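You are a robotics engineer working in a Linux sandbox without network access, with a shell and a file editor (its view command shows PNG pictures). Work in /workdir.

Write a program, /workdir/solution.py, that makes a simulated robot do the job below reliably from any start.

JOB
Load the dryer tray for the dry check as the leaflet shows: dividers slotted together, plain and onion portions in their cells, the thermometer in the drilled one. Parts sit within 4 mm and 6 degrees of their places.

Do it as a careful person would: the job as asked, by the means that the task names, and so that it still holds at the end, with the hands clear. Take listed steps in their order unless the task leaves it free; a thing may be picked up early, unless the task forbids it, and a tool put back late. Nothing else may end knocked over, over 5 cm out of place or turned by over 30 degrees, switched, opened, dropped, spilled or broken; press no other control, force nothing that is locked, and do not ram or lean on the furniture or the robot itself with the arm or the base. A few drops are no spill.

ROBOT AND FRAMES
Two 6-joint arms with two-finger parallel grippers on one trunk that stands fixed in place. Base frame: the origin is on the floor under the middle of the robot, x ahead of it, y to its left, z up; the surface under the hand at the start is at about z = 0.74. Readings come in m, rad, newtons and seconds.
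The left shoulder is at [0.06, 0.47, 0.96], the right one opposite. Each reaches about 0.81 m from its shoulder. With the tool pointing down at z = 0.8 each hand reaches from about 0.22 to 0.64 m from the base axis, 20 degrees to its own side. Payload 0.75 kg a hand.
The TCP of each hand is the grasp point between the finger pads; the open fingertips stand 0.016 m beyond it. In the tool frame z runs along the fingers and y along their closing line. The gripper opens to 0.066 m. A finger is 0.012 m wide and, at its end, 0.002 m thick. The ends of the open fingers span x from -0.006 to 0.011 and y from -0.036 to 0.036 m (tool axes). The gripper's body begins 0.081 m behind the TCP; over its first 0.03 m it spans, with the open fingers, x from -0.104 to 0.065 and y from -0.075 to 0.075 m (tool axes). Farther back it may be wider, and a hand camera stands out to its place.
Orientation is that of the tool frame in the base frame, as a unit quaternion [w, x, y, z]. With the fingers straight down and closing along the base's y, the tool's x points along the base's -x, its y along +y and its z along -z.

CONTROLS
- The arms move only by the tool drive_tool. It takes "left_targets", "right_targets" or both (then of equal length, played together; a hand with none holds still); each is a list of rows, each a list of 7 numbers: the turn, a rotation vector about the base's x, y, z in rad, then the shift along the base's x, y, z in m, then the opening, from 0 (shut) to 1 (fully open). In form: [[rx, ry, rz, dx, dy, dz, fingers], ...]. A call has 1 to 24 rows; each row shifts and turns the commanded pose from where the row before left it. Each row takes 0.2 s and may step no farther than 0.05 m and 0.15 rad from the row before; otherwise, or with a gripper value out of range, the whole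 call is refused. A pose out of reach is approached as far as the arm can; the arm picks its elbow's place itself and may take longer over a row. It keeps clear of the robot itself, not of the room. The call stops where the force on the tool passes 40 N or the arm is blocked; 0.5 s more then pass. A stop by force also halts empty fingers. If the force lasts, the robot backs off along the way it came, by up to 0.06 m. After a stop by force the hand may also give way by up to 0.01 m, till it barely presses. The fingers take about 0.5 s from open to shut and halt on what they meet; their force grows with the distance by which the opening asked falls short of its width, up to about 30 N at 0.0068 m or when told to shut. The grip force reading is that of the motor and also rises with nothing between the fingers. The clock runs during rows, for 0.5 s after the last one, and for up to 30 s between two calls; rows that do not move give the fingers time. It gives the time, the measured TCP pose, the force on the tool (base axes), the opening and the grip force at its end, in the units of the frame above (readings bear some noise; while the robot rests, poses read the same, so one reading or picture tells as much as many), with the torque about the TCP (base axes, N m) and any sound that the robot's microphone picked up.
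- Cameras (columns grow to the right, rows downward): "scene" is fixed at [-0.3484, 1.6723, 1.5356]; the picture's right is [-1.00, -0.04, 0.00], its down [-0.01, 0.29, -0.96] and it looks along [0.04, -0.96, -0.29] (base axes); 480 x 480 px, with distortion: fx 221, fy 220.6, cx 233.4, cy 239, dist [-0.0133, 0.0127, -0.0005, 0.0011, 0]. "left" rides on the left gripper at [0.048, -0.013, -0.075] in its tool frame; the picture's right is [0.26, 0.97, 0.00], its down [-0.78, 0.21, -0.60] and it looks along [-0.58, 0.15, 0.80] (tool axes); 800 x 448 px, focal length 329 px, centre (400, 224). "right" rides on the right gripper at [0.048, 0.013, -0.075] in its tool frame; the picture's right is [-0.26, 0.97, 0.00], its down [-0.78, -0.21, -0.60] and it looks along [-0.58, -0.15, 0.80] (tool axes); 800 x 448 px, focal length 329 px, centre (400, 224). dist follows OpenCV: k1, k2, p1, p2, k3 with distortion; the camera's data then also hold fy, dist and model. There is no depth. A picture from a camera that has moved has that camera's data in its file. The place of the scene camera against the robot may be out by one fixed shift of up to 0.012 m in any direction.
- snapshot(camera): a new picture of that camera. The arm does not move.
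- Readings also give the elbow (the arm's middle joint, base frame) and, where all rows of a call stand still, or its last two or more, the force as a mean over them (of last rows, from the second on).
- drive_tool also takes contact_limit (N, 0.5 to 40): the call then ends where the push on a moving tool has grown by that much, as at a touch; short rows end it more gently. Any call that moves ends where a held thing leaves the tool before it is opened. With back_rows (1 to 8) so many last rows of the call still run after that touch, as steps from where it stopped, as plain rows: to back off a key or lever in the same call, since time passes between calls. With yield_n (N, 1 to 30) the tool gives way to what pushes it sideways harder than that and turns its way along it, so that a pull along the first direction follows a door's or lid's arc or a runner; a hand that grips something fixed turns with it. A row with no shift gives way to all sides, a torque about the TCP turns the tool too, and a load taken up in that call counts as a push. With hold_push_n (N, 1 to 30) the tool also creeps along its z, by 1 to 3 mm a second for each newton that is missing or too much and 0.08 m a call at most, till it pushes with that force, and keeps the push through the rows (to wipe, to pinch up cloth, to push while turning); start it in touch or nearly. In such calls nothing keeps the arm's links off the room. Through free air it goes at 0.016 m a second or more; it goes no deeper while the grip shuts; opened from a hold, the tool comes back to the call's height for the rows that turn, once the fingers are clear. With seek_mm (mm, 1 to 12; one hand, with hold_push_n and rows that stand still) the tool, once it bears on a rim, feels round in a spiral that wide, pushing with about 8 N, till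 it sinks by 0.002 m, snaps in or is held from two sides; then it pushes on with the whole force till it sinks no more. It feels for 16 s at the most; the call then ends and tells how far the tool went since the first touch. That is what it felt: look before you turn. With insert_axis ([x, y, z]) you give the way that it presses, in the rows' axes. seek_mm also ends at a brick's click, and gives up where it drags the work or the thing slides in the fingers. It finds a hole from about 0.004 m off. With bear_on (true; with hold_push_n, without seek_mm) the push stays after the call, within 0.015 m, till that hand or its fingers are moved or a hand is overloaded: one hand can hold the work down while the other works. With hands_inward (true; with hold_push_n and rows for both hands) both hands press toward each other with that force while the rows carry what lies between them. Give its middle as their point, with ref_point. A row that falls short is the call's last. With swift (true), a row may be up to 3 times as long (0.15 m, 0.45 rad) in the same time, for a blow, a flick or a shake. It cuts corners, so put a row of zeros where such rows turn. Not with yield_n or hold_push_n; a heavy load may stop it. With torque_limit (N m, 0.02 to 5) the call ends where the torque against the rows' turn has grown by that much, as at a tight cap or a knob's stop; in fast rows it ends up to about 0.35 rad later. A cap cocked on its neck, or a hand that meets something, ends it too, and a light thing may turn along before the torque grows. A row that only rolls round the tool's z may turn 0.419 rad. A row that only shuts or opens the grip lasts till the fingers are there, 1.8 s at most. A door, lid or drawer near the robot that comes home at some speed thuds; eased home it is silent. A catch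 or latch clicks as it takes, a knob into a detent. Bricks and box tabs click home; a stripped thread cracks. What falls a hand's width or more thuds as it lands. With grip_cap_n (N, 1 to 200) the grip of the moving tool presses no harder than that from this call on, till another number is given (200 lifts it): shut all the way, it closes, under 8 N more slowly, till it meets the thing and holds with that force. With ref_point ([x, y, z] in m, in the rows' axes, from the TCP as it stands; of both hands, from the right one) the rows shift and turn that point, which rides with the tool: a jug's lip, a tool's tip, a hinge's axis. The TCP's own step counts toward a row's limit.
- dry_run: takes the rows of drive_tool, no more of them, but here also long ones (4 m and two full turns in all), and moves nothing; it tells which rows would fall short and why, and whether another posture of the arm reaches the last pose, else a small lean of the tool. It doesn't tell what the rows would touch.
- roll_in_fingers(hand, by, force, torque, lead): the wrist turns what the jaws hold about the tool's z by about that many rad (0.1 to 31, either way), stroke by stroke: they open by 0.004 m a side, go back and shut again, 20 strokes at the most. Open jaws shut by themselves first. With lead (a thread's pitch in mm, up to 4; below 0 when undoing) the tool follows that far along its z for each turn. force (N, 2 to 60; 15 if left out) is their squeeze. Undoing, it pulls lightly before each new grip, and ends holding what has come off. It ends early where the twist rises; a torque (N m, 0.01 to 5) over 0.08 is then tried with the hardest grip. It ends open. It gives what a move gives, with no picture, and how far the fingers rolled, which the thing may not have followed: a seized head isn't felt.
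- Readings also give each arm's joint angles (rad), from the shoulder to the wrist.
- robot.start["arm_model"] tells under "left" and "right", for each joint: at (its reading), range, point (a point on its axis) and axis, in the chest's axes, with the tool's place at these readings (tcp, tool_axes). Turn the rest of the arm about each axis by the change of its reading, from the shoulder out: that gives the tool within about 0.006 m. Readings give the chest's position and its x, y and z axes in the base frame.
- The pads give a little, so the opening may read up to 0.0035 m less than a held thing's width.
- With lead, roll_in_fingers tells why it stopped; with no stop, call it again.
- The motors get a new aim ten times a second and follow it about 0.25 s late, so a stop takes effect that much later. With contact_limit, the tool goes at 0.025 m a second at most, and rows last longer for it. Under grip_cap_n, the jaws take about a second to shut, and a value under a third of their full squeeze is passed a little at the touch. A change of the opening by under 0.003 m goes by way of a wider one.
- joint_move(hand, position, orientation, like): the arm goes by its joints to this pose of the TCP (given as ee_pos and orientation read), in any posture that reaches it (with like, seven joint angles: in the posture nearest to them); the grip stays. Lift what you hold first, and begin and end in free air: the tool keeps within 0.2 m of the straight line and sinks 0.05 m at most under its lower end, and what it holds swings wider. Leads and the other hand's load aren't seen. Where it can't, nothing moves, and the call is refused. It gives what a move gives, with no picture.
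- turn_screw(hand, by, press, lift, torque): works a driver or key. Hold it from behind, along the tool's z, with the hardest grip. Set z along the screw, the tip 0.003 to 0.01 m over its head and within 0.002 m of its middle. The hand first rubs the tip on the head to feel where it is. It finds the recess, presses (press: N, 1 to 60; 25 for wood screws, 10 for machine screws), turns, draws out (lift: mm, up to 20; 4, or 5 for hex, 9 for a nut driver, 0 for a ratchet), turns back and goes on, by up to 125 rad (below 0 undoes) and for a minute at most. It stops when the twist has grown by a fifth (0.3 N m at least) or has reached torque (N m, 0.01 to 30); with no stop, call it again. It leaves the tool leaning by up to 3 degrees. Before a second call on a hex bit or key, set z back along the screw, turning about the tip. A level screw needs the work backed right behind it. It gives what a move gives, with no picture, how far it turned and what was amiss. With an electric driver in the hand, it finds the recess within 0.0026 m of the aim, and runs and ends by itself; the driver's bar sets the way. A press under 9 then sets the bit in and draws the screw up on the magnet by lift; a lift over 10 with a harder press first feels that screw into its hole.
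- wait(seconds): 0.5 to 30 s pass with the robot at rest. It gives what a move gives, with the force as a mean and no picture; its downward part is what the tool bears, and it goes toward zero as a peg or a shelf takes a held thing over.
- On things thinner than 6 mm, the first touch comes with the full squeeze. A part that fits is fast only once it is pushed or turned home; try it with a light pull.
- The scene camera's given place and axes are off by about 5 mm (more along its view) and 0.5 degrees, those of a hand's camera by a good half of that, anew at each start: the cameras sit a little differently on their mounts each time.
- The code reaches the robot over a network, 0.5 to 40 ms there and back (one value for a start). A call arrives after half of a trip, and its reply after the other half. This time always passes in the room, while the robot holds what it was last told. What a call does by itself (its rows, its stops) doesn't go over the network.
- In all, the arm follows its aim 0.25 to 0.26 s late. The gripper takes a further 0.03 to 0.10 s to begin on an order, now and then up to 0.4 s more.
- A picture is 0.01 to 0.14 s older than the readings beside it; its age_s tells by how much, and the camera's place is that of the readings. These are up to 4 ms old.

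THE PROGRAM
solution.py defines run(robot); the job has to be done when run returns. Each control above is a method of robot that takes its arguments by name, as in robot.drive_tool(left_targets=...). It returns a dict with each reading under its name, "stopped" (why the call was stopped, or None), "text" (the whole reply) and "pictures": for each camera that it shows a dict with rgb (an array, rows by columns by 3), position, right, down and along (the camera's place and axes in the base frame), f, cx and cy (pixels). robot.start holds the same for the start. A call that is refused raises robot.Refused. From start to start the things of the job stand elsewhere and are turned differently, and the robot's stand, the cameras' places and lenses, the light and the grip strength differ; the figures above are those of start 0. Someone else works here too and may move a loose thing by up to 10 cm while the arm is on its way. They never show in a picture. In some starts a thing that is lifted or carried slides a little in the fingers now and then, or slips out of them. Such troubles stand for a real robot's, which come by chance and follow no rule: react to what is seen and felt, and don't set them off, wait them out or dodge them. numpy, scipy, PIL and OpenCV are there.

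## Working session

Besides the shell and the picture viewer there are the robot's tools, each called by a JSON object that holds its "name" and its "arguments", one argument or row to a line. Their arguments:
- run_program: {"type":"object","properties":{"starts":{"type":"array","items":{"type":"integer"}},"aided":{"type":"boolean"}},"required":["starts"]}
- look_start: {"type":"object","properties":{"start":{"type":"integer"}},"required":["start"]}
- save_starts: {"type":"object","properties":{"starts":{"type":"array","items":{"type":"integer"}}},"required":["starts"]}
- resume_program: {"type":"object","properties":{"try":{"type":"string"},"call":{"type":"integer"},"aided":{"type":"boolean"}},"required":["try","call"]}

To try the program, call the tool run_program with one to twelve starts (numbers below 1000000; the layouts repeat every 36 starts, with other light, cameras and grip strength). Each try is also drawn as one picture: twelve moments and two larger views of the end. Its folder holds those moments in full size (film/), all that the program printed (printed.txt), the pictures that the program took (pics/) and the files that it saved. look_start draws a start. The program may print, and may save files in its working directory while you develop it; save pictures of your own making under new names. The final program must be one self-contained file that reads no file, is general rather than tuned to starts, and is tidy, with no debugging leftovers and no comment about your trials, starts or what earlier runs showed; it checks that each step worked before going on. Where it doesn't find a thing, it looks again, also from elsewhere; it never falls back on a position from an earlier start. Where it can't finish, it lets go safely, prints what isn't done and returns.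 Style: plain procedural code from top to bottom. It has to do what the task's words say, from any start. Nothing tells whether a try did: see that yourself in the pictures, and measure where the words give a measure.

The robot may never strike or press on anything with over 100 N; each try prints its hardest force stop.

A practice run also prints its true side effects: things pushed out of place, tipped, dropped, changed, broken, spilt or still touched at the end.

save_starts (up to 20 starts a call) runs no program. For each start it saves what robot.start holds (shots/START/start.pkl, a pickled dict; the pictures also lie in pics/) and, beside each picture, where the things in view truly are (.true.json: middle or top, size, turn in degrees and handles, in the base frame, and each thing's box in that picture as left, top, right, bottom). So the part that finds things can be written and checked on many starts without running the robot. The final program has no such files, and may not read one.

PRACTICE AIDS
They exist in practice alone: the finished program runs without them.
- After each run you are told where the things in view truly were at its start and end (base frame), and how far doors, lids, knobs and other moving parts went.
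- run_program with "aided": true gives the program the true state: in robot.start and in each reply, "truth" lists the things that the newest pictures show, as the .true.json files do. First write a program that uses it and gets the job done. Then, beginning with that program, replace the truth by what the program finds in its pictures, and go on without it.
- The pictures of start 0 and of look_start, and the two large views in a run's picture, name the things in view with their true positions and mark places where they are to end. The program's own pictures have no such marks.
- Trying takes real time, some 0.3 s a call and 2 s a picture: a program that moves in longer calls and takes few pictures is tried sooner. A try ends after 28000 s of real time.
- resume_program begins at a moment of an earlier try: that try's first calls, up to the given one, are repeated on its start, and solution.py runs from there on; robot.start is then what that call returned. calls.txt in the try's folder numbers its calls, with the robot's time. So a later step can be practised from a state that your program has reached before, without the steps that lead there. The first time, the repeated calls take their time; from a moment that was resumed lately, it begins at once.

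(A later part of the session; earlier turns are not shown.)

```bash
cd /workdir && cat src/e_find.py src/ef_thermo.py src/f_plan.py
```

```text
# ------------------------------------------------------------------ finding things

COUNTS = {"long": 1, "cross": 4, "portion": 10}
CELL = 0.002
WORK_AREA = np.array([[0.2, -0.72], [0.9, 0.72]])
LYING = np.array([0.02, 0.02, 1e-4, 1e-4, 1e-4, 0.2])
ASLANT = np.array([0.02, 0.02, 0.002, 0.05, 0.05, 0.2])


def plan_view(views, maps, masks, height):
    """Maps made from the pictures, laid on a level plane and blended; rows run along y. Unseen cells are NaN."""
    xs, ys = np.meshgrid(*[np.arange(low, high, CELL) for low, high in WORK_AREA.T])
    points = np.c_[xs.ravel(), ys.ravel(), np.full(xs.size, height)]
    total, weights = np.zeros(xs.shape), np.zeros(xs.shape)
    for view, values, mask in zip(views, maps, masks):
        camera = camera_in(view)
        pixels, depths = pixels_of(view.arm, camera, points)
        pixels = np.where(depths[:, None] > 0.03, pixels, -9).reshape(*xs.shape, 2)
        ranges = np.linalg.norm(points - camera[:3, 3], axis=1).reshape(xs.shape)
        weight = (sample(mask, pixels) > 250) * (camera[2, 3] - height) ** 2 / ranges**3
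        total += weight * sample(values, pixels) / 255
        weights += weight
    return np.float32(np.where(weights > 0.15, total / np.maximum(weights, 1e-9), np.nan))


def colour_plan(views, colour, height):
    return plan_view(views, [colours_of(view)[colour] for view in views], map(clear_of_fingers, views), height)


def best_rectangle(plan, size, rim, yaws):
    """The rectangle that is fullest of the colour while its rim is emptiest: score, x, y and yaw."""
    side, best = int(np.hypot(*plan.shape)), (-1.0, 0.0, 0.0, 0.0)
    inner = np.maximum(np.round(np.array(size) / CELL / 2).astype(int) * 2 - 1, 1)
    outer = inner + 2 * round(rim / CELL)
    filled, middle = np.nan_to_num(plan, nan=0.3), np.array(plan.shape[::-1]) / 2
    for yaw in yaws:
        axes = about(2, yaw)[:2, :2]
        warp = np.c_[axes, middle - axes @ (side / 2, side / 2)]
        turned = cv2.warpAffine(filled, warp, (side, side), flags=cv2.INTER_LINEAR | cv2.WARP_INVERSE_MAP)
        core, whole = (cv2.boxFilter(turned, -1, tuple(map(int, box)), normalize=False) for box in (inner, outer))
        _, score, _, spot = cv2.minMaxLoc(core / float(inner.prod()) - (whole - core) / float(outer.prod() - inner.prod()))
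        if score > best[0]:
            best = (score, *(WORK_AREA[0] + CELL * (warp @ (*spot, 1))), yaw)
    return best


def outline_cells(pose, size):
    return np.int32((place_of(pose, CORNERS[[0, 2, 6, 4]] * size)[:, :2] - WORK_AREA[0]) / CELL + 0.5)


def area_of(plan, pose, size):
    return cv2.fillConvexPoly(np.zeros_like(plan), outline_cells(pose, size), 1)


def find_all(w, views, name, count):
    """Find up to `count` things of a kind that are not yet known."""
    shape = KINDS[name]
    plan = colour_plan(views, shape.colour, BOARD_TOP + shape.size[2] - 0.004)
    size = shape.size[:2] if name == "portion" else (shape.size[0], 0.005)
    yaws = np.radians(np.arange(0, 180, {"long": 1, "cross": 2, "portion": 5}[name]))
    found, known = [], [thing for thing in w.things if thing.kind.colour == shape.colour and thing.hand is None]
    while len(found) < count:
        for thing in known + found:
            cv2.fillConvexPoly(plan, outline_cells(thing.pose, thing.kind.size + 0.008), 0)
        score, x, y, yaw = best_rectangle(plan, size, 0.014, yaws)
        if score < 0.35:
            break
        reach = 12 if shape.colour == "blue" else 0
        poses = [flat(x, y, 0, yaw) @ shift(CELL * along) for along in range(-reach, reach + 1)]
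        pose = max(poses, key=lambda pose: np.nansum(plan * area_of(plan, pose, shape.size + 0.002)))
        found.append(new_thing(name, resting(w, name, *pose[:2, 3], yaw)))
    return found


def find_board(views):
    green = cv2.morphologyEx(np.uint8(colour_plan(views, "green", BOARD_TOP) > 0.5), cv2.MORPH_OPEN, np.ones((7, 7)))
    _, labels, stats, _ = cv2.connectedComponentsWithStats(green)
    large = np.flatnonzero(stats[:, cv2.CC_STAT_AREA] > 0.01 / CELL**2)
    cells = np.argwhere(np.isin(labels, large[large > 0]))
    if not len(cells):
        raise Trouble("the board is not in view")
    middle, (length, width), angle = cv2.minAreaRect(np.float32(cells[:, ::-1]))
    yaw = np.radians(angle + 90 * (width > length))
    return new_thing("board", flat(*(WORK_AREA[0] + CELL * np.array(middle)), BOARD_TOP - 0.004, yaw))


def find_tray(w, views):
    plan = sum(colour_plan(views, colour, BOARD_TOP + 0.015) for colour in ("grey", "brown"))
    plan *= area_of(plan, w.board.pose, w.board.kind.size)
    score, x, y, yaw = best_rectangle(plan, KINDS["tray"].size[:2], 0.02, np.radians(np.arange(60, 121, 2)))
    if score < 0.4:
        raise Trouble("the tray is not in view")
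    return new_thing("tray", flat(x, y, BOARD_TOP + 0.0105, yaw - np.pi))


def find_stand(w, views):
    plan = colour_plan(views, "dark", BOARD_TOP + 0.008)
    plan *= area_of(plan, w.board.pose, w.board.kind.size)
    for thing in w.things[1:]:
        cv2.fillConvexPoly(plan, outline_cells(thing.pose, thing.kind.size + 0.008), 0)
    score, x, y, _ = best_rectangle(plan, (0.04, 0.04), 0.01, [0.0])
    return [new_thing("stand", shift(x, y, BOARD_TOP + 0.013))] if score > 0.3 else []


def calibrate(w, views):
    """Find the board, the tray and the dividers, and calibrate both arms against them."""
    for arm in w.arms.values():
        arm.gains = white_balance([view.rgb for view in views if view.arm is arm])
    fingers = [new_thing("fingers", np.eye(4), hand) for hand in HANDS]
    fit(w, views, [], fingers, (0.005, 0.003, 0.001), calibrate=True)
    w.board = find_board(views)
    w.things = [w.board]
    fit(w, views, [(w.board, LYING)], fingers, (0.04, 0.03, 0.02, 0.01, 0.005), calibrate=True)
    w.tray = find_tray(w, views)
    w.things.append(w.tray)
    fit(w, views, [(thing, LYING) for thing in w.things], fingers, (0.015, 0.008, 0.004), calibrate=True)
    for name, count in COUNTS.items():
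        w.things += find_all(w, views, name, count)
    for doubts in ((0.006, 0.004), (0.003, 0.002), (0.001,)):
        fit(w, views, [(thing, LYING) for thing in w.things], fingers, doubts, calibrate=True)
        for thing in w.things[2:]:
            thing.pose = resting(w, thing.name, *thing.pose[:2, 3], yaw_of(thing.pose))
    w.things += find_stand(w, views)


# ------------------------------------------------------------------ finding the thermometer

DIAL_RADIUS, DIAL_HALF, STEM_RADIUS, STEM_END = 0.015, 0.0045, 0.0013, 0.0365


def clear_of_known(w, view):
    """A mask of the pixels that show neither the fingers, nor a known thing, nor the board's edge."""
    mask, camera, parts = clear_of_fingers(view), camera_in(view), np.linspace(0, 1, 9)
    rim = [block(0.9, 0.001, 0.008, y=y) for y in (-0.1875, 0.1875)] + [block(0.001, 0.375, 0.008, x=x)
                                                                        for x in (-0.45, 0.45)]
    boxes = surroundings(w) + [(w.board.pose, edge) for edge in rim]
    boxes += [(pose_in(w, view, thing), solid) for thing in w.things[1:] if thing.name != "thermometer"
              for solid in thing.kind.solids]
    for pose, (low, high) in boxes:
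        points = low - 0.002 + np.array(list(itertools.product(parts, parts, (0, 1)))) * (high - low + 0.004)
        pixels, depths = pixels_of(view.arm, camera, place_of(pose, points))
        if (depths > 0.02).sum() > 2:
            cv2.fillConvexPoly(mask, cv2.convexHull(np.int32(pixels[depths > 0.02])), 0)
    return cv2.erode(mask, np.ones((3, 3), np.uint8))


def edge_field(view, blur):
    """Each pixel's edge as a vector: its length up to one for strength, its angle twice the edge's."""
    logs = cv2.GaussianBlur(np.log(np.float32(view.rgb) + 12), (0, 0), blur)
    x, y = cv2.Sobel(logs, -1, 1, 0) / 8, cv2.Sobel(logs, -1, 0, 1) / 8
    field = np.dstack([(x * x - y * y).sum(axis=2), (2 * x * y).sum(axis=2)])
    slope = np.sqrt(np.linalg.norm(field, axis=2, keepdims=True)) + 1e-6
    return field / (slope * (slope + np.float32(0.06 / blur)))


def thermometer_outline(eye, middles, axes):
    """For many poses: points on the dial's and the stem's edges, their directions, and which are visible."""
    sight = eye - middles
    above = (sight * axes).sum(axis=1)[:, None]
    toward = unit(sight - above * axes + 1e-9)
    middles, axes, toward = middles[:, None], axes[:, None], toward[:, None]
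    across = np.cross(axes, toward)
    angles = np.linspace(0, 2 * np.pi, 14, endpoint=False)[:, None]
    out, tangent = np.cos(angles) * toward + np.sin(angles) * across, np.cos(angles) * across - np.sin(angles) * toward
    depths = np.linspace(DIAL_HALF + 0.003, STEM_END - 0.003, 8)
    aside = np.linalg.norm(sight - above * axes[:, 0], axis=1)[:, None]
    shown = (above < 0) | ((depths - DIAL_HALF) * aside > DIAL_RADIUS * (above + depths))
    parts = []
    for side in (-1, 1):
        parts += [(middles + side * DIAL_HALF * axes + DIAL_RADIUS * out, tangent,
                   (side * above > DIAL_HALF) | (np.cos(angles.T) * aside > DIAL_RADIUS)),
                  (middles - depths[:, None] * axes + side * STEM_RADIUS * across, axes.repeat(8, axis=1), shown),
                  (middles + side * DIAL_RADIUS * across + [[-0.002], [0.002]] * axes, axes.repeat(2, axis=1),
                   (aside > np.abs(above) / 2).repeat(2, axis=1))]
    return [np.concatenate(part, axis=1) for part in zip(*parts)]


def edge_match(view, field, middles, axes):
    """How well the picture's edges bear out each of many poses of the thermometer."""
    camera = inverse(camera_in(view))
    points, directions, visible = thermometer_outline(np.zeros(3), place_of(camera, middles), axes @ camera[:3, :3].T)
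    slopes = points[..., :2] / np.maximum(points[..., 2:], 0.01)
    x, y = np.moveaxis(unit(directions[..., :2] - slopes * directions[..., 2:] + 1e-9), -1, 0)
    edges = sample(field, view.arm.centre + view.arm.focal * slopes)
    return (visible * (edges[..., 0] * (y * y - x * x) - edges[..., 1] * 2 * x * y)).mean(axis=1)


def match_thermometer(views, masks, middles, axes, settle=None):
    """Breed the best of many guesses at the dial's middle and axis. Returns the best one's score and pose."""
    chance = np.random.default_rng(0)
    for blur, spreads in ((1.8, (0.002, 0.0015)), (1.3, (0.0012, 0.0009, 0.0006)), (0.9, (0.0004, 0.0002, 0.0001))):
        fields = [edge_field(view, blur) * (mask[..., None] > 0) for view, mask in zip(views, masks)]
        for spread in spreads:
            if settle:
                settle(middles, axes)
            scores = np.sum([edge_match(view, field, middles, axes) for view, field in zip(views, fields)], axis=0)
            best = np.argsort(-scores)[:10 + int(40000 * spread)]
            score, middle, axis = scores[best[0]], middles[best[0]], axes[best[0]]
            parents = chance.choice(best, 800)
            middles = np.r_[middles[best], middles[parents] + chance.normal(0, spread, (800, 3))]
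            axes = np.r_[axes[best], unit(axes[parents] + chance.normal(0, 50 * spread, (800, 3)))]
    return score / len(views), frame(Rotation.align_vectors([axis], [UP])[0].as_matrix(), middle)


def match_lying(w, views, masks, spot, reach):
    """Match a thermometer that lies near a spot: flat on its face, on its side, or propped on an edge."""
    def rest(middles, axes, least, most):
        """Keep the tilts between two bounds, and the dials' lowest points near the surface under them."""
        tilts = np.clip(np.arccos(axes[:, 2]), *np.radians([least, most]))
        axes[:] = np.c_[np.sin(tilts)[:, None] * unit(axes[:, :2]), np.cos(tilts)]
        beyond = (np.abs(place_of(inverse(w.board.pose), middles)[:, :2]) - w.board.kind.size[:2] / 2).max(axis=1)
        height = DIAL_RADIUS * np.sin(tilts) + DIAL_HALF * abs(np.cos(tilts))
        middles[:, 2] = np.clip(middles[:, 2], np.where(beyond < -DIAL_RADIUS, BOARD_TOP, TABLE_TOP) + height - 0.001,
                                np.where(beyond < DIAL_RADIUS, BOARD_TOP, TABLE_TOP) + height + 0.001)

    chance, results = np.random.default_rng(0), []
    for least, most, count, favour in ((179.9, 180, 1500, 1.1), (45, 110, 9000, 1.0), (110, 175, 4000, 0.9)):
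        tilts, yaws = np.radians(chance.uniform(least, most, count)), chance.uniform(0, 2 * np.pi, count)
        middles = np.c_[spot[:2] + chance.uniform(-reach, reach, (count, 2)), chance.uniform(0, 0.025, count) + TABLE_TOP]
        axes = np.c_[np.sin(tilts) * np.cos(yaws), np.sin(tilts) * np.sin(yaws), np.cos(tilts)]
        score, pose = match_thermometer(views, masks, middles, axes, lambda m, a: rest(m, a, least, most))
        results.append((favour * score, pose))
    return max(results, key=lambda result: result[0])


def odd_spots(w, views, count):
    """The spots on the table with the most edges that nothing known explains."""
    strengths = [255 * ramp(np.linalg.norm(edge_field(view, 1.2), axis=2), 0.15, 0.45) for view in views]
    plan = np.nan_to_num(plan_view(views, strengths, [clear_of_known(w, view) for view in views], BOARD_TOP + 0.004))
    plan *= area_of(plan, shift(0.1) @ w.board.pose, np.array([1.17, 0.59, 0]))
    plan = cv2.GaussianBlur(plan, (0, 0), 0.009 / CELL)
    spots = []
    for _ in range(count):
        cell = cv2.minMaxLoc(plan)[3]
        cv2.circle(plan, cell, int(0.04 / CELL), 0, -1)
        spots.append(np.r_[WORK_AREA[0] + CELL * np.array(cell), BOARD_TOP + 0.008])
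    return spots


def best_views(views, point, count):
    return sorted(views, key=lambda view: -sight_quality(view, point))[:count]


def sight_quality(view, point):
    """How well a picture shows a point: more for near and steep, zero if it is out of sight."""
    camera = camera_in(view)
    pixels, depths = pixels_of(view.arm, camera, point + 0.012 * CORNERS * (2, 2, 0))
    sight = camera[:3, 3] - point
    shown = (sample(clear_of_fingers(view), pixels) > 250) & (depths > 0.03)
    return shown.mean() ** 2 * sight[2] / np.linalg.norm(sight) ** 3


# ------------------------------------------------------------------ choosing grips and viewpoints

FINGERTIP, PINCH = 0.016, 0.010
HOVER, CLOSE, ENTRY, CARRY_HEIGHT = 0.062, 0.04, 0.022, 0.82
OPENINGS = {"portion": FULL_OPENING, "cross": 0.02, "long": 0.02, "tray": 0.02}
TWO_HANDED = ("long", "tray")
BODY_POINTS = np.array(list(itertools.product(np.linspace(-0.104, 0.065, 9), np.linspace(-0.075, 0.075, 7),
                                              (-0.081, -0.111))))


def finger_points(width):
    return np.array([(x * (0.007 + 0.2 * depth) + 0.001, side * (width / 2 + out * (0.002 + 0.41 * depth)),
                      FINGERTIP - depth) for depth in (0, 0.005, 0.01, 0.016, 0.024, 0.035, 0.05)
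                     for x in (-1, -0.33, 0.33, 1) for side in (-1, 1) for out in (0, 1)])


def hand_boxes(tool, width):
    """A gripper's fingers, body and wrist, as boxes with their poses."""
    return [(tool, block(0.05, width + 0.05, 0.07, x=0.005, z=-0.046)),
            (tool, block(0.169, 0.15, 0.03, x=-0.0195, z=-0.096)), (tool, block(0.14, 0.13, 0.15, x=0.01, z=-0.186))]


def boxes_of(things):
    return [(thing.pose, solid) for thing in things if thing.hand is None for solid in thing.kind.solids]


def room_boxes(w, left_out=None):
    """The table, what stands behind the board, and the things, as boxes with their poses."""
    return ([(np.eye(4), block(4, 4, 0.2, z=TABLE_TOP - 0.1))] + surroundings(w)
            + boxes_of(thing for thing in w.things if thing is not left_out))


def obstacles(boxes):
    """Boxes as their inverse poses and half sizes."""
    return (np.array([inverse(pose @ shift(*corners.mean(axis=0))) for pose, corners in boxes]),
            np.array([(corners[1] - corners[0]) / 2 for _, corners in boxes]))


def clearance(around, points):
    """The least distance from the points to the obstacles; below zero they are inside."""
    poses, halves = around
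    beyond = np.abs(points @ poses[:, :3, :3].transpose(0, 2, 1) + poses[:, None, :3, 3]) - halves[:, None]
    return (np.linalg.norm(np.maximum(beyond, 0), axis=2) + np.minimum(beyond.max(axis=2), 0)).min()


def crowding(around, tool, width):
    """A cost for the gripper's coming too near to anything at this pose."""
    return (max(0, 0.004 - clearance(around, place_of(tool, finger_points(width)))) * 1500
            + max(0, 0.012 - clearance(around, place_of(tool, BODY_POINTS))) * 2000)


def drawn_back(tools, height):
    """Tool poses drawn back from a grip till they are this much higher, with the grip well in the camera's view."""
    tools, aside = tools.copy(), 0.014
    depths = (height - aside * tools[..., 2:3, 0]) / tools[..., 2:3, 2]
    tools[..., :3, 3] += aside * tools[..., :3, 0] + depths * tools[..., :3, 2]
    return tools


def lifted(pose):
    return shift(z=CARRY_HEIGHT - pose[2, 3]) @ pose


def pinches(spots):
    """Grips across a thing's y at spots (x, y, lowest point of the fingers, cost) and at any lean:
    the tool's poses in the thing's frame, and their costs."""
    tools, costs = [], []
    for (x, y, z, cost), flip, lean in itertools.product(spots, (0, np.pi), np.radians(np.arange(-35, 51, 5))):
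        height = z + (FINGERTIP - PINCH) * np.cos(lean) + 0.007 * abs(np.sin(lean))
        tools.append(flat(x, y, height, flip) @ about(1, np.pi - lean) @ shift(z=-PINCH))
        costs.append(cost + 4 * (lean - 0.1) ** 2)
    return np.array(tools), np.array(costs)


def both_ways(offsets):
    return sorted({sign * offset for offset in offsets for sign in (-1, 1)})


GRIPS = {
    "portion": pinches([(x, 0, z, 5000 * x**2 + 200 * (z + 0.006)) for x in both_ways((0, 0.008, 0.016, 0.026, 0.035))
                        for z in (-0.006, -0.001)]),
    "cross": pinches([(x, 0, -0.004, 1200 * x**2) for x in both_ways((0.017, 0.023, 0.03, 0.04, 0.05, 0.06))]),
    "long": pinches([(x, 0, -0.004, 10 * abs(abs(x) - 0.19)) for x in both_ways((0.11, 0.19, 0.215))]),
    "tray": pinches([(x, -0.098, 0.001, 10 * abs(abs(x) - 0.2)) for x in both_ways((0.1, 0.2, 0.22))]),
}


def plan_grip(thing, start, goal, arm, around, limit):
    """The cheapest grip with which an arm takes the thing from the start to the goal: its cost and pose, or None."""
    tools, costs = GRIPS[thing.name]
    way = [nudged(start, part * step_between(start, goal)) for part in np.linspace(0, 1, 7)]
    way = [start, *(way if thing.name == "tray" else map(lifted, way)), goal]
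    q = joints_for(arm, np.array([drawn_back(start @ tools, HOVER), *(pose @ tools for pose in way),
                                  drawn_back(goal @ tools, HOVER)]))
    margins = np.minimum(q - JOINT_LOW, JOINT_HIGH - q).min(axis=(0, 2))
    usable = (margins > 0) & (np.abs(np.diff(q, axis=0)).max(axis=(0, 2)) < 1.2)
    if thing.name in TWO_HANDED:
        usable &= (tools[:, :3, 3] @ start[1, :3]) * arm.side > 0
    costs, best = np.where(usable, costs + 20 * np.maximum(0.12 - margins, 0), np.inf), None
    for i in np.argsort(costs)[:150]:
        if costs[i] >= limit:
            break
        cost = costs[i] + sum(crowding(around, pose @ tools[i], OPENINGS[thing.name]) for pose in (start, goal))
        if cost < limit:
            limit, best = cost, (cost, tools[i])
    return best


def plan_move(w, thing, start, goal, limit=25.0):
    """The cheapest way to move a thing that may end either way round: its grips by hand, end pose and cost."""
    around, best = obstacles(room_boxes(w, thing)), None
    for end in (goal, goal @ about(2, np.pi)):
        if thing.name in TWO_HANDED:
            teams = [HANDS] if end[:3, 0] @ start[:3, 0] > 0 else []
        else:
            teams = [[hand] for hand in HANDS]
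        for hands in teams:
            grips = [plan_grip(thing, start, end, w.arms[hand], around, limit) for hand in hands]
            if all(grips):
                limit = max(cost for cost, _ in grips)
                best = SimpleNamespace(thing=thing, grips={hand: tool for hand, (_, tool) in zip(hands, grips)},
                                       end=end, cost=limit)
    return best


def viewpoint(w, arm, target, heading, tilt, distance, others=()):
    """A free pose from which an arm's camera sees the target past the fingertips, as nearly as can be along
    this heading, tilt from the vertical and distance. Other boxes may be in the way. Returns its cost, too."""
    sight = arm.mount[:3, :3] @ unit(np.array([0, -0.38, 1]))
    changes = np.array(list(itertools.product(np.radians(np.arange(-180, 180, 15)),
                                              np.radians(np.arange(-50, 21, 10)), (0, 0.04, 0.08, 0.14))))
    tools = np.array([flat(*target, heading + swing) @ about(1, np.pi + 0.26 - tilt - lean)
                      @ shift(*-(arm.mount[:3, 3] + (distance + farther) * sight)) for swing, lean, farther in changes])
    costs = np.where(joint_margin(arm, tools) > 0.03, np.abs(changes) @ (1, 1.3, 8), np.inf)
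    around = obstacles(room_boxes(w) + list(others))
    gripper = np.vstack([BODY_POINTS, finger_points(FULL_OPENING), BODY_POINTS * (0.7, 0.9, 2)])
    for i in np.argsort(costs)[:np.isfinite(costs).sum()]:
        if clearance(around, place_of(tools[i], gripper)) > 0.025:
            return costs[i], tools[i]
    return np.inf, None
```

```bash
cd /workdir && cat src/g_look.py src/h_handle.py
```

```text
# ------------------------------------------------------------------ keeping track of things

SURVEY = [(0.30, 0.33, 0.98, 0, -5), (0.36, 0.54, 0.98, 0, -5), (0.55, 0.54, 0.96, 0, 0), (0.54, 0.33, 0.96, 0, 0),
          (0.52, 0.40, 0.93, -100, -10), (0.45, 0.24, 0.87, -85, 20), (0.37, 0.15, 0.85, -15, 25),
          (0.47, 0.16, 0.92, 0, -10), (0.40, 0.14, 0.88, 85, -15), (0.42, 0.30, 0.94, 50, 10)]
SLID = np.array([0.003, 0.003, 1e-4, 1e-4, 1e-4, 0.008])
KNOWN = np.array([0.0003, 0.0003, 1e-4, 1e-4, 1e-4, 0.002])
STILL = np.array([0.003, 0.003, 1e-4, 1e-4, 1e-4, 0.04])
PLACED = np.array([0.005, 0.005, 0.003, 0.05, 0.05, 0.06])
FALLEN = np.array([0.02, 0.02, 0.012, 0.25, 0.25, 0.2])
HELD = np.array([0.004, 0.0006, 0.003, 0.012, 0.06, 0.012])


def parking(arm):
    return flat(0.3, 0.52 * arm.side, 0.95, 0) @ about(1, np.pi)


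def go_to(w, goals):
    """Take empty, open hands to these poses, and park a hand that is not needed."""
    goals = dict(goals)
    for hand, arm in w.arms.items():
        arm.fingers = 1.0
        if hand not in goals and np.linalg.norm(miss_of(w, {hand: parking(arm)})) > 0.05:
            goals[hand] = parking(arm)
    if goals:
        travel(w, goals)


def survey(w, again):
    """Pictures of the whole table from both hands; each time again from somewhat other places."""
    views, chance = [], np.random.default_rng(again)
    for spot in SURVEY:
        x, y, z, yaw, lean = spot + min(again, 1) * chance.uniform((-0.04, 0, 0, -20, -6), (0, 0.04, 0.03, 20, 6))
        travel(w, {hand: flat(x, y * arm.side, z, np.radians(yaw) * arm.side) @ about(1, np.pi - np.radians(lean))
                   for hand, arm in w.arms.items()}, 0.04 * (not views))
        views += [look(w, hand, SURVEYING) for hand in HANDS]
    return views


def look_around(w, target, tilt=0.5, distance=0.22):
    """Three pictures of a spot from different sides, by the hand on its side."""
    arm = w.arms["left" if target[1] > 0 else "right"]
    views, outward = [], np.arctan2(*(target - arm.base[:3, 3])[1::-1])
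    for swing in (-1.1, 0, 1.1):
        _, tool = viewpoint(w, arm, target, outward + swing, tilt, distance)
        if tool is not None:
            go_to(w, {arm.name: tool})
            views.append(look(w, arm.name))
    return views


def sort_portion(thing, views):
    """Tell onion from plain by its yellower brown and its pale flakes, and the drilled one by its dark middle."""
    middle = place_of(thing.pose, (0, 0, 0.011))
    top = np.stack(np.meshgrid(np.arange(-36, 37), np.arange(-20, 21), [11]), axis=-1).reshape(-1, 3) / 1000
    for view in best_views(views, middle, 1):
        pixels = pixels_of(view.arm, camera_in(view), place_of(thing.pose, top))[0].reshape(41, 73, 2)
        free = sample(clear_of_fingers(view), pixels) > 250
        red, green, blue = np.moveaxis((sample(view.rgb, pixels) + 4) * view.arm.gains, 2, 0)
        if free.mean() > 0.5 and free[15:26, 31:42].all() and sight_quality(view, middle) > thing.sighting:
            flakes = np.percentile(np.log(green / cv2.medianBlur(np.uint8(np.clip(green, 1, 255)), 13))[free], 97)
            yellow = np.median(np.log(green**2 / red / blue)[free])
            hole = cv2.blur(green, (5, 5))[17:24, 33:40].min() / np.median(green[8:33, 24:49])
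            thing.sort = "drilled" if hole < 0.5 else "onion" if flakes + 2 * yellow > 0.34 else "plain"
            thing.sighting = sight_quality(view, middle)
            thing.features = flakes + 2 * yellow, hole  # dev


def refit(w, views, thing, doubt, doubts=(0.008, 0.005, 0.003, 0.0015, 0.001)):
    """Update a thing from the pictures and, if it is over the tray, the tray as one piece with its other contents.

    Cross dividers shove the long one about, so for them the tray's own rim is no guide.
    """
    contents = [other for other in w.things if other.in_tray and other is not thing]
    if thing is w.tray:
        fit(w, views, [(thing, doubt)], contents, doubts)
    elif over_tray(w, *where(w, thing)[:2, 3]):
        fit(w, views, [(thing, doubt), (w.tray, SLID)], contents, doubts,
            unseen=w.tray if thing.name == "cross" and contents else None)
    else:
        fit(w, views, [(thing, doubt)], doubts=doubts)


def locate(w, views, thing):
    """Update a thing that lies flat or, if that matches the pictures clearly better, aslant on others."""
    thing.in_tray = False
    expected = thing.pose
    refit(w, views, thing, PLACED if len(views) < 3 else FALLEN, (0.012, 0.008, 0.005, 0.003, 0.0015, 0.001))
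    aslant, matched = thing.pose, thing.seen
    note(w, "aslant", thing, step_between(expected, thing.pose), matched)
    thing.pose = resting(w, thing.name, *expected[:2, 3], yaw_of(expected))
    refit(w, views, thing, LYING)
    note(w, "level", thing, step_between(expected, thing.pose), thing.seen)
    rise = place_of(aslant, CORNERS * thing.kind.size)[:, 2].max() - thing.pose[2, 3] - thing.kind.size[2] / 2
    if matched > thing.seen + 0.1 and rise > 0.003:
        thing.pose, thing.seen = aslant, matched
    thing.in_tray = over_tray(w, *thing.pose[:2, 3])


def missing(w):
    counts = {name: count - sum(thing.name == name for thing in w.things) for name, count in COUNTS.items()}
    return {name: count for name, count in counts.items() if count > 0}


def forget(w, thing):
    w.things = [other for other in w.things if other is not thing]


def borne_out(thing):
    return thing.seen > 0.45 and thing.ends_seen > 0.45


def take_stock(w, views):
    """Update all that the pictures show well: forget what they belie, and find what is missing."""
    known = [thing for thing in w.things if thing.name in COUNTS]
    well_shown = [max(sight_quality(view, thing.pose[:3, 3]) for view in views) > 4 for thing in known]
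    fit(w, views, [(w.tray, SLID)] + [(thing, STILL) for thing, well in zip(known, well_shown) if well],
        [thing for thing, well in zip(known, well_shown) if not well], (0.006, 0.004, 0.0025, 0.0015, 0.001))
    for thing in [thing for thing, well in zip(known, well_shown) if well and thing.shown > 60 and not borne_out(thing)]:
        confirm(w, views, thing)
    for name, count in missing(w).items():
        for thing in find_all(w, views, name, count + 4):
            if name in missing(w):
                w.things.append(thing)
                confirm(w, views, thing)
    for thing in w.things:
        if thing.name == "portion":
            sort_portion(thing, views)


def confirm(w, views, thing):
    """Find a thing near where it is thought to be, or forget it."""
    locate(w, views, thing)
    note(w, "found", thing)
    thing.inspected = False
    if not borne_out(thing) or thing.shown < 90:
        forget(w, thing)


def find_again(w, lost=None):
    """Look for what is missing: first round where a lost thing was, then all over the table."""
    if lost:
        views = look_around(w, np.r_[lost.pose[:2, 3], BOARD_TOP], distance=0.26)
        confirm(w, views, lost)
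        take_stock(w, views)
    for _ in range(2):
        if missing(w):
            w.surveys += 1
            take_stock(w, survey(w, w.surveys))
    if missing(w):
        raise Trouble("cannot find every " + " and ".join(missing(w)))


# ------------------------------------------------------------------ picking and placing

ROUGHLY, AFLOAT = 0.006, 0.0025
WIDTHS = {"portion": (0.05, 0.0615), "cross": (0.0008, 0.006), "long": (0.0008, 0.006), "tray": (0.002, 0.012)}


def holds(w, plan):
    low, high = WIDTHS[plan.thing.name]
    return all(low <= w.arms[hand].width <= high for hand in plan.grips)


def check_grip(w, plan):
    if not holds(w, plan):
        raise Trouble(f"the {plan.thing.name} is not in the fingers")


def squared(grip, planned):
    """A tool's pose in a thing's frame, once the fingers have centred the thing and turned it square."""
    closing = grip[:3, 1] * np.sign(grip[1, 1])
    return frame(turn(np.cross(closing, (0, 1, 0))) @ grip[:3, :3], (grip[0, 3], planned[1, 3], grip[2, 3]))


def tools_for(plan, pose):
    """The poses of the hands that put the thing at this pose."""
    return {hand: pose @ grip for hand, grip in plan.grips.items()}


def take_hold(w, plan):
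    """Look at the thing from close by, then close the fingers on it."""
    thing, hands = plan.thing, list(plan.grips)
    go_to(w, {hand: drawn_back(tool, HOVER) for hand, tool in tools_for(plan, thing.pose).items()})
    line(w, {hand: drawn_back(tool, CLOSE) for hand, tool in tools_for(plan, thing.pose).items()}, 0.012, rest=2)
    views, expected, sort = [look(w, hand) for hand in hands], thing.pose, thing.sort
    refit(w, views, thing, KNOWN if thing.in_tray and thing.inspected else SLID if len(hands) > 1 else STILL)
    note(w, "before", thing, step_between(expected, thing.pose))
    if thing.seen < 0.35 or thing.ends_seen < 0.3:
        raise Trouble(f"the {thing.name} is not where it was")
    if thing.name == "portion":
        sort_portion(thing, views)
        if thing.sort != sort:
            raise Trouble(f"the portion is {thing.sort}, not {sort}")
    for hand in hands:
        w.arms[hand].fingers = OPENINGS[thing.name] / FULL_OPENING
    goals = tools_for(plan, thing.pose)
    settle(w, raised(goals, ENTRY), 0.0012)
    line(w, goals, 0.008, touching=True)
    note(w, "down", thing, miss_of(w, goals))
    if np.linalg.norm(miss_of(w, goals)) > 0.006:
        raise Trouble(f"the fingers are held up on their way to the {thing.name}")
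    set_fingers(w, hands, 0)
    note(w, "shut", thing, miss_of(w, goals))
    thing.handled, thing.inspected, thing.tolerance = thing.handled + 1, False, ROUGHLY
    check_grip(w, plan)
    plan.grips = {hand: squared(inverse(thing.pose) @ tool_pose(w.arms[hand]), grip) for hand, grip in plan.grips.items()}


def let_go(w, plan):
    """Open the fingers and draw them back. Returns pictures of the thing from there."""
    thing, hands = plan.thing, list(plan.grips)
    thing.pose, thing.hand = where(w, thing), None
    set_fingers(w, hands, OPENINGS[thing.name])
    tools = {hand: tool_pose(w.arms[hand]) for hand in hands}
    line(w, raised(tools, ENTRY + 0.004), 0.013, rest=0)
    for hand in hands:
        w.arms[hand].fingers = 1.0
    line(w, {hand: drawn_back(tool, HOVER) for hand, tool in tools.items()}, 0.02, rest=3)
    return [look(w, hand) for hand in hands]


def watchers_for(w, hand, target):
    """Bring the other hand's camera to where it sees the target from its own side. Returns that hand, if any."""
    other = w.arms[HANDS[hand == "left"]]
    _, tool = viewpoint(w, other, target, -other.side * np.pi / 2, 1.0, 0.22,
                        hand_boxes(tool_pose(w.arms[hand]), w.arms[hand].width))
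    if tool is None:
        return []
    travel(w, {other.name: tool})
    return [other.name]


def see_held(w, plan, watchers):
    """Find how the thing sits in the fingers; it may have slid or swung in them."""
    thing, held = plan.thing, plan.thing.pose
    views = [look(w, hand) for hand in plan.grips] + [look(w, hand, WATCHING) for hand in watchers]
    if thing.name in TWO_HANDED:
        refit(w, views, thing, KNOWN)
        note(w, "held", thing, step_between(held, thing.pose))
        return
    for along, swing in itertools.product((0, -0.012, 0.012), (0, -0.2, 0.2)):
        thing.pose = shift(along, 0, PINCH) @ about(1, swing) @ shift(z=-PINCH) @ held
        refit(w, views, thing, HELD)
        note(w, "held", thing, step_between(held, thing.pose))
        if thing.seen > 0.55 and thing.ends_seen > 0.5:
            plan.grips = {thing.hand: inverse(thing.pose)}
            return
    thing.pose = held
    raise Trouble(f"the {thing.name} sits badly in the fingers")


def set_down(w, plan, base, place):
    """Lower the held thing to a place in the base thing's frame, till it sits. Returns any hand that watches."""
    thing, watchers = plan.thing, []
    line(w, tools_for(plan, lifted(base.pose @ place)), 0.025, rest=0)
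    line(w, tools_for(plan, shift(z=0.03) @ base.pose @ place), 0.012, rest=2)
    if thing.name == "cross" and base is not w.board:
        watchers = watchers_for(w, thing.hand, where(w, thing)[:3, 3])
    for _ in range(4):
        check_grip(w, plan)
        see_held(w, plan, watchers)
        goals = tools_for(plan, base.pose @ place)
        if thing.name == "cross":
            line(w, raised(goals, ENTRY), 0.008)
        settle(w, raised(goals, ENTRY - 0.009 * (thing.name == "cross")))
        note(w, "entry", thing, miss_of(w, goals))
        line(w, goals, 0.006, touching=True)
        miss = miss_of(w, goals)
        note(w, "lower", thing, miss)
        if miss[2] > -0.005:
            if np.abs(miss[:2]).max() > 0.0012:
                settle(w, raised(goals, AFLOAT - min(miss[2], 0)), 0.0011)
                note(w, "lower again", thing, miss_of(w, goals))
            return watchers
        line(w, raised(goals, 0.028), 0.012, rest=2)
    raise Trouble(f"the {thing.name} does not go down into its place")


def carry(w, plan, base):
    """Pick a thing up and set it down at the plan's end, which rides with the base thing."""
    thing, hand = plan.thing, next(iter(plan.grips))
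    place = inverse(base.pose) @ plan.end
    take_hold(w, plan)
    origin = thing.pose
    thing.pose, thing.hand, thing.in_tray = inverse(plan.grips[hand]), hand, False
    try:
        line(w, tools_for(plan, lifted(origin)), 0.016, rest=0)
        check_grip(w, plan)
        watchers = set_down(w, plan, base, place)
    except Trouble:
        if holds(w, plan):
            for pose in (lifted(where(w, thing)), lifted(origin), origin):
                line(w, tools_for(plan, pose), 0.016, touching=True)
        raise
    locate(w, let_go(w, plan) + [look(w, hand, WATCHING) for hand in watchers], thing)
    note(w, "placed", thing, step_between(base.pose @ place, thing.pose))
    if thing.seen < 0.4:
        raise Trouble(f"the {thing.name} is not where it was put")


def slide(w, plan):
    """Shift the tray on the board, or a thing by a little in the tray, by as much as the plan says."""
    thing, change = plan.thing, inverse(plan.thing.pose) @ plan.end
    take_hold(w, plan)
    end = thing.pose @ change
    goals = raised(tools_for(plan, end), AFLOAT * (thing is not w.tray))
    settle(w, goals, touching=thing is w.tray)
    note(w, "slid", thing, miss_of(w, goals))
    move_to(w, thing, shift(*-miss_of(w, goals)[:2]) @ end)
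    refit(w, let_go(w, plan), thing, LYING if thing is w.tray else KNOWN, (0.012, 0.008, 0.004, 0.002, 0.001))
    note(w, "slid to", thing, step_between(end, thing.pose))
    if thing.seen < 0.3:
        raise Trouble(f"the {thing.name} is not where it was put")


def withdraw(w):
    """Let go of everything and raise the hands."""
    for thing in w.things:
        thing.pose, thing.hand = where(w, thing), None
    for hand, arm in w.arms.items():
        tool = tool_pose(arm)
        if arm.fingers < 1 or tool[2, 3] < CARRY_HEIGHT:
            set_fingers(w, [hand], arm.width + 0.016)
            line(w, {hand: shift(z=max(CARRY_HEIGHT + 0.01 - tool[2, 3], 0.02)) @ tool}, 0.016)
            set_fingers(w, [hand], FULL_OPENING)
```

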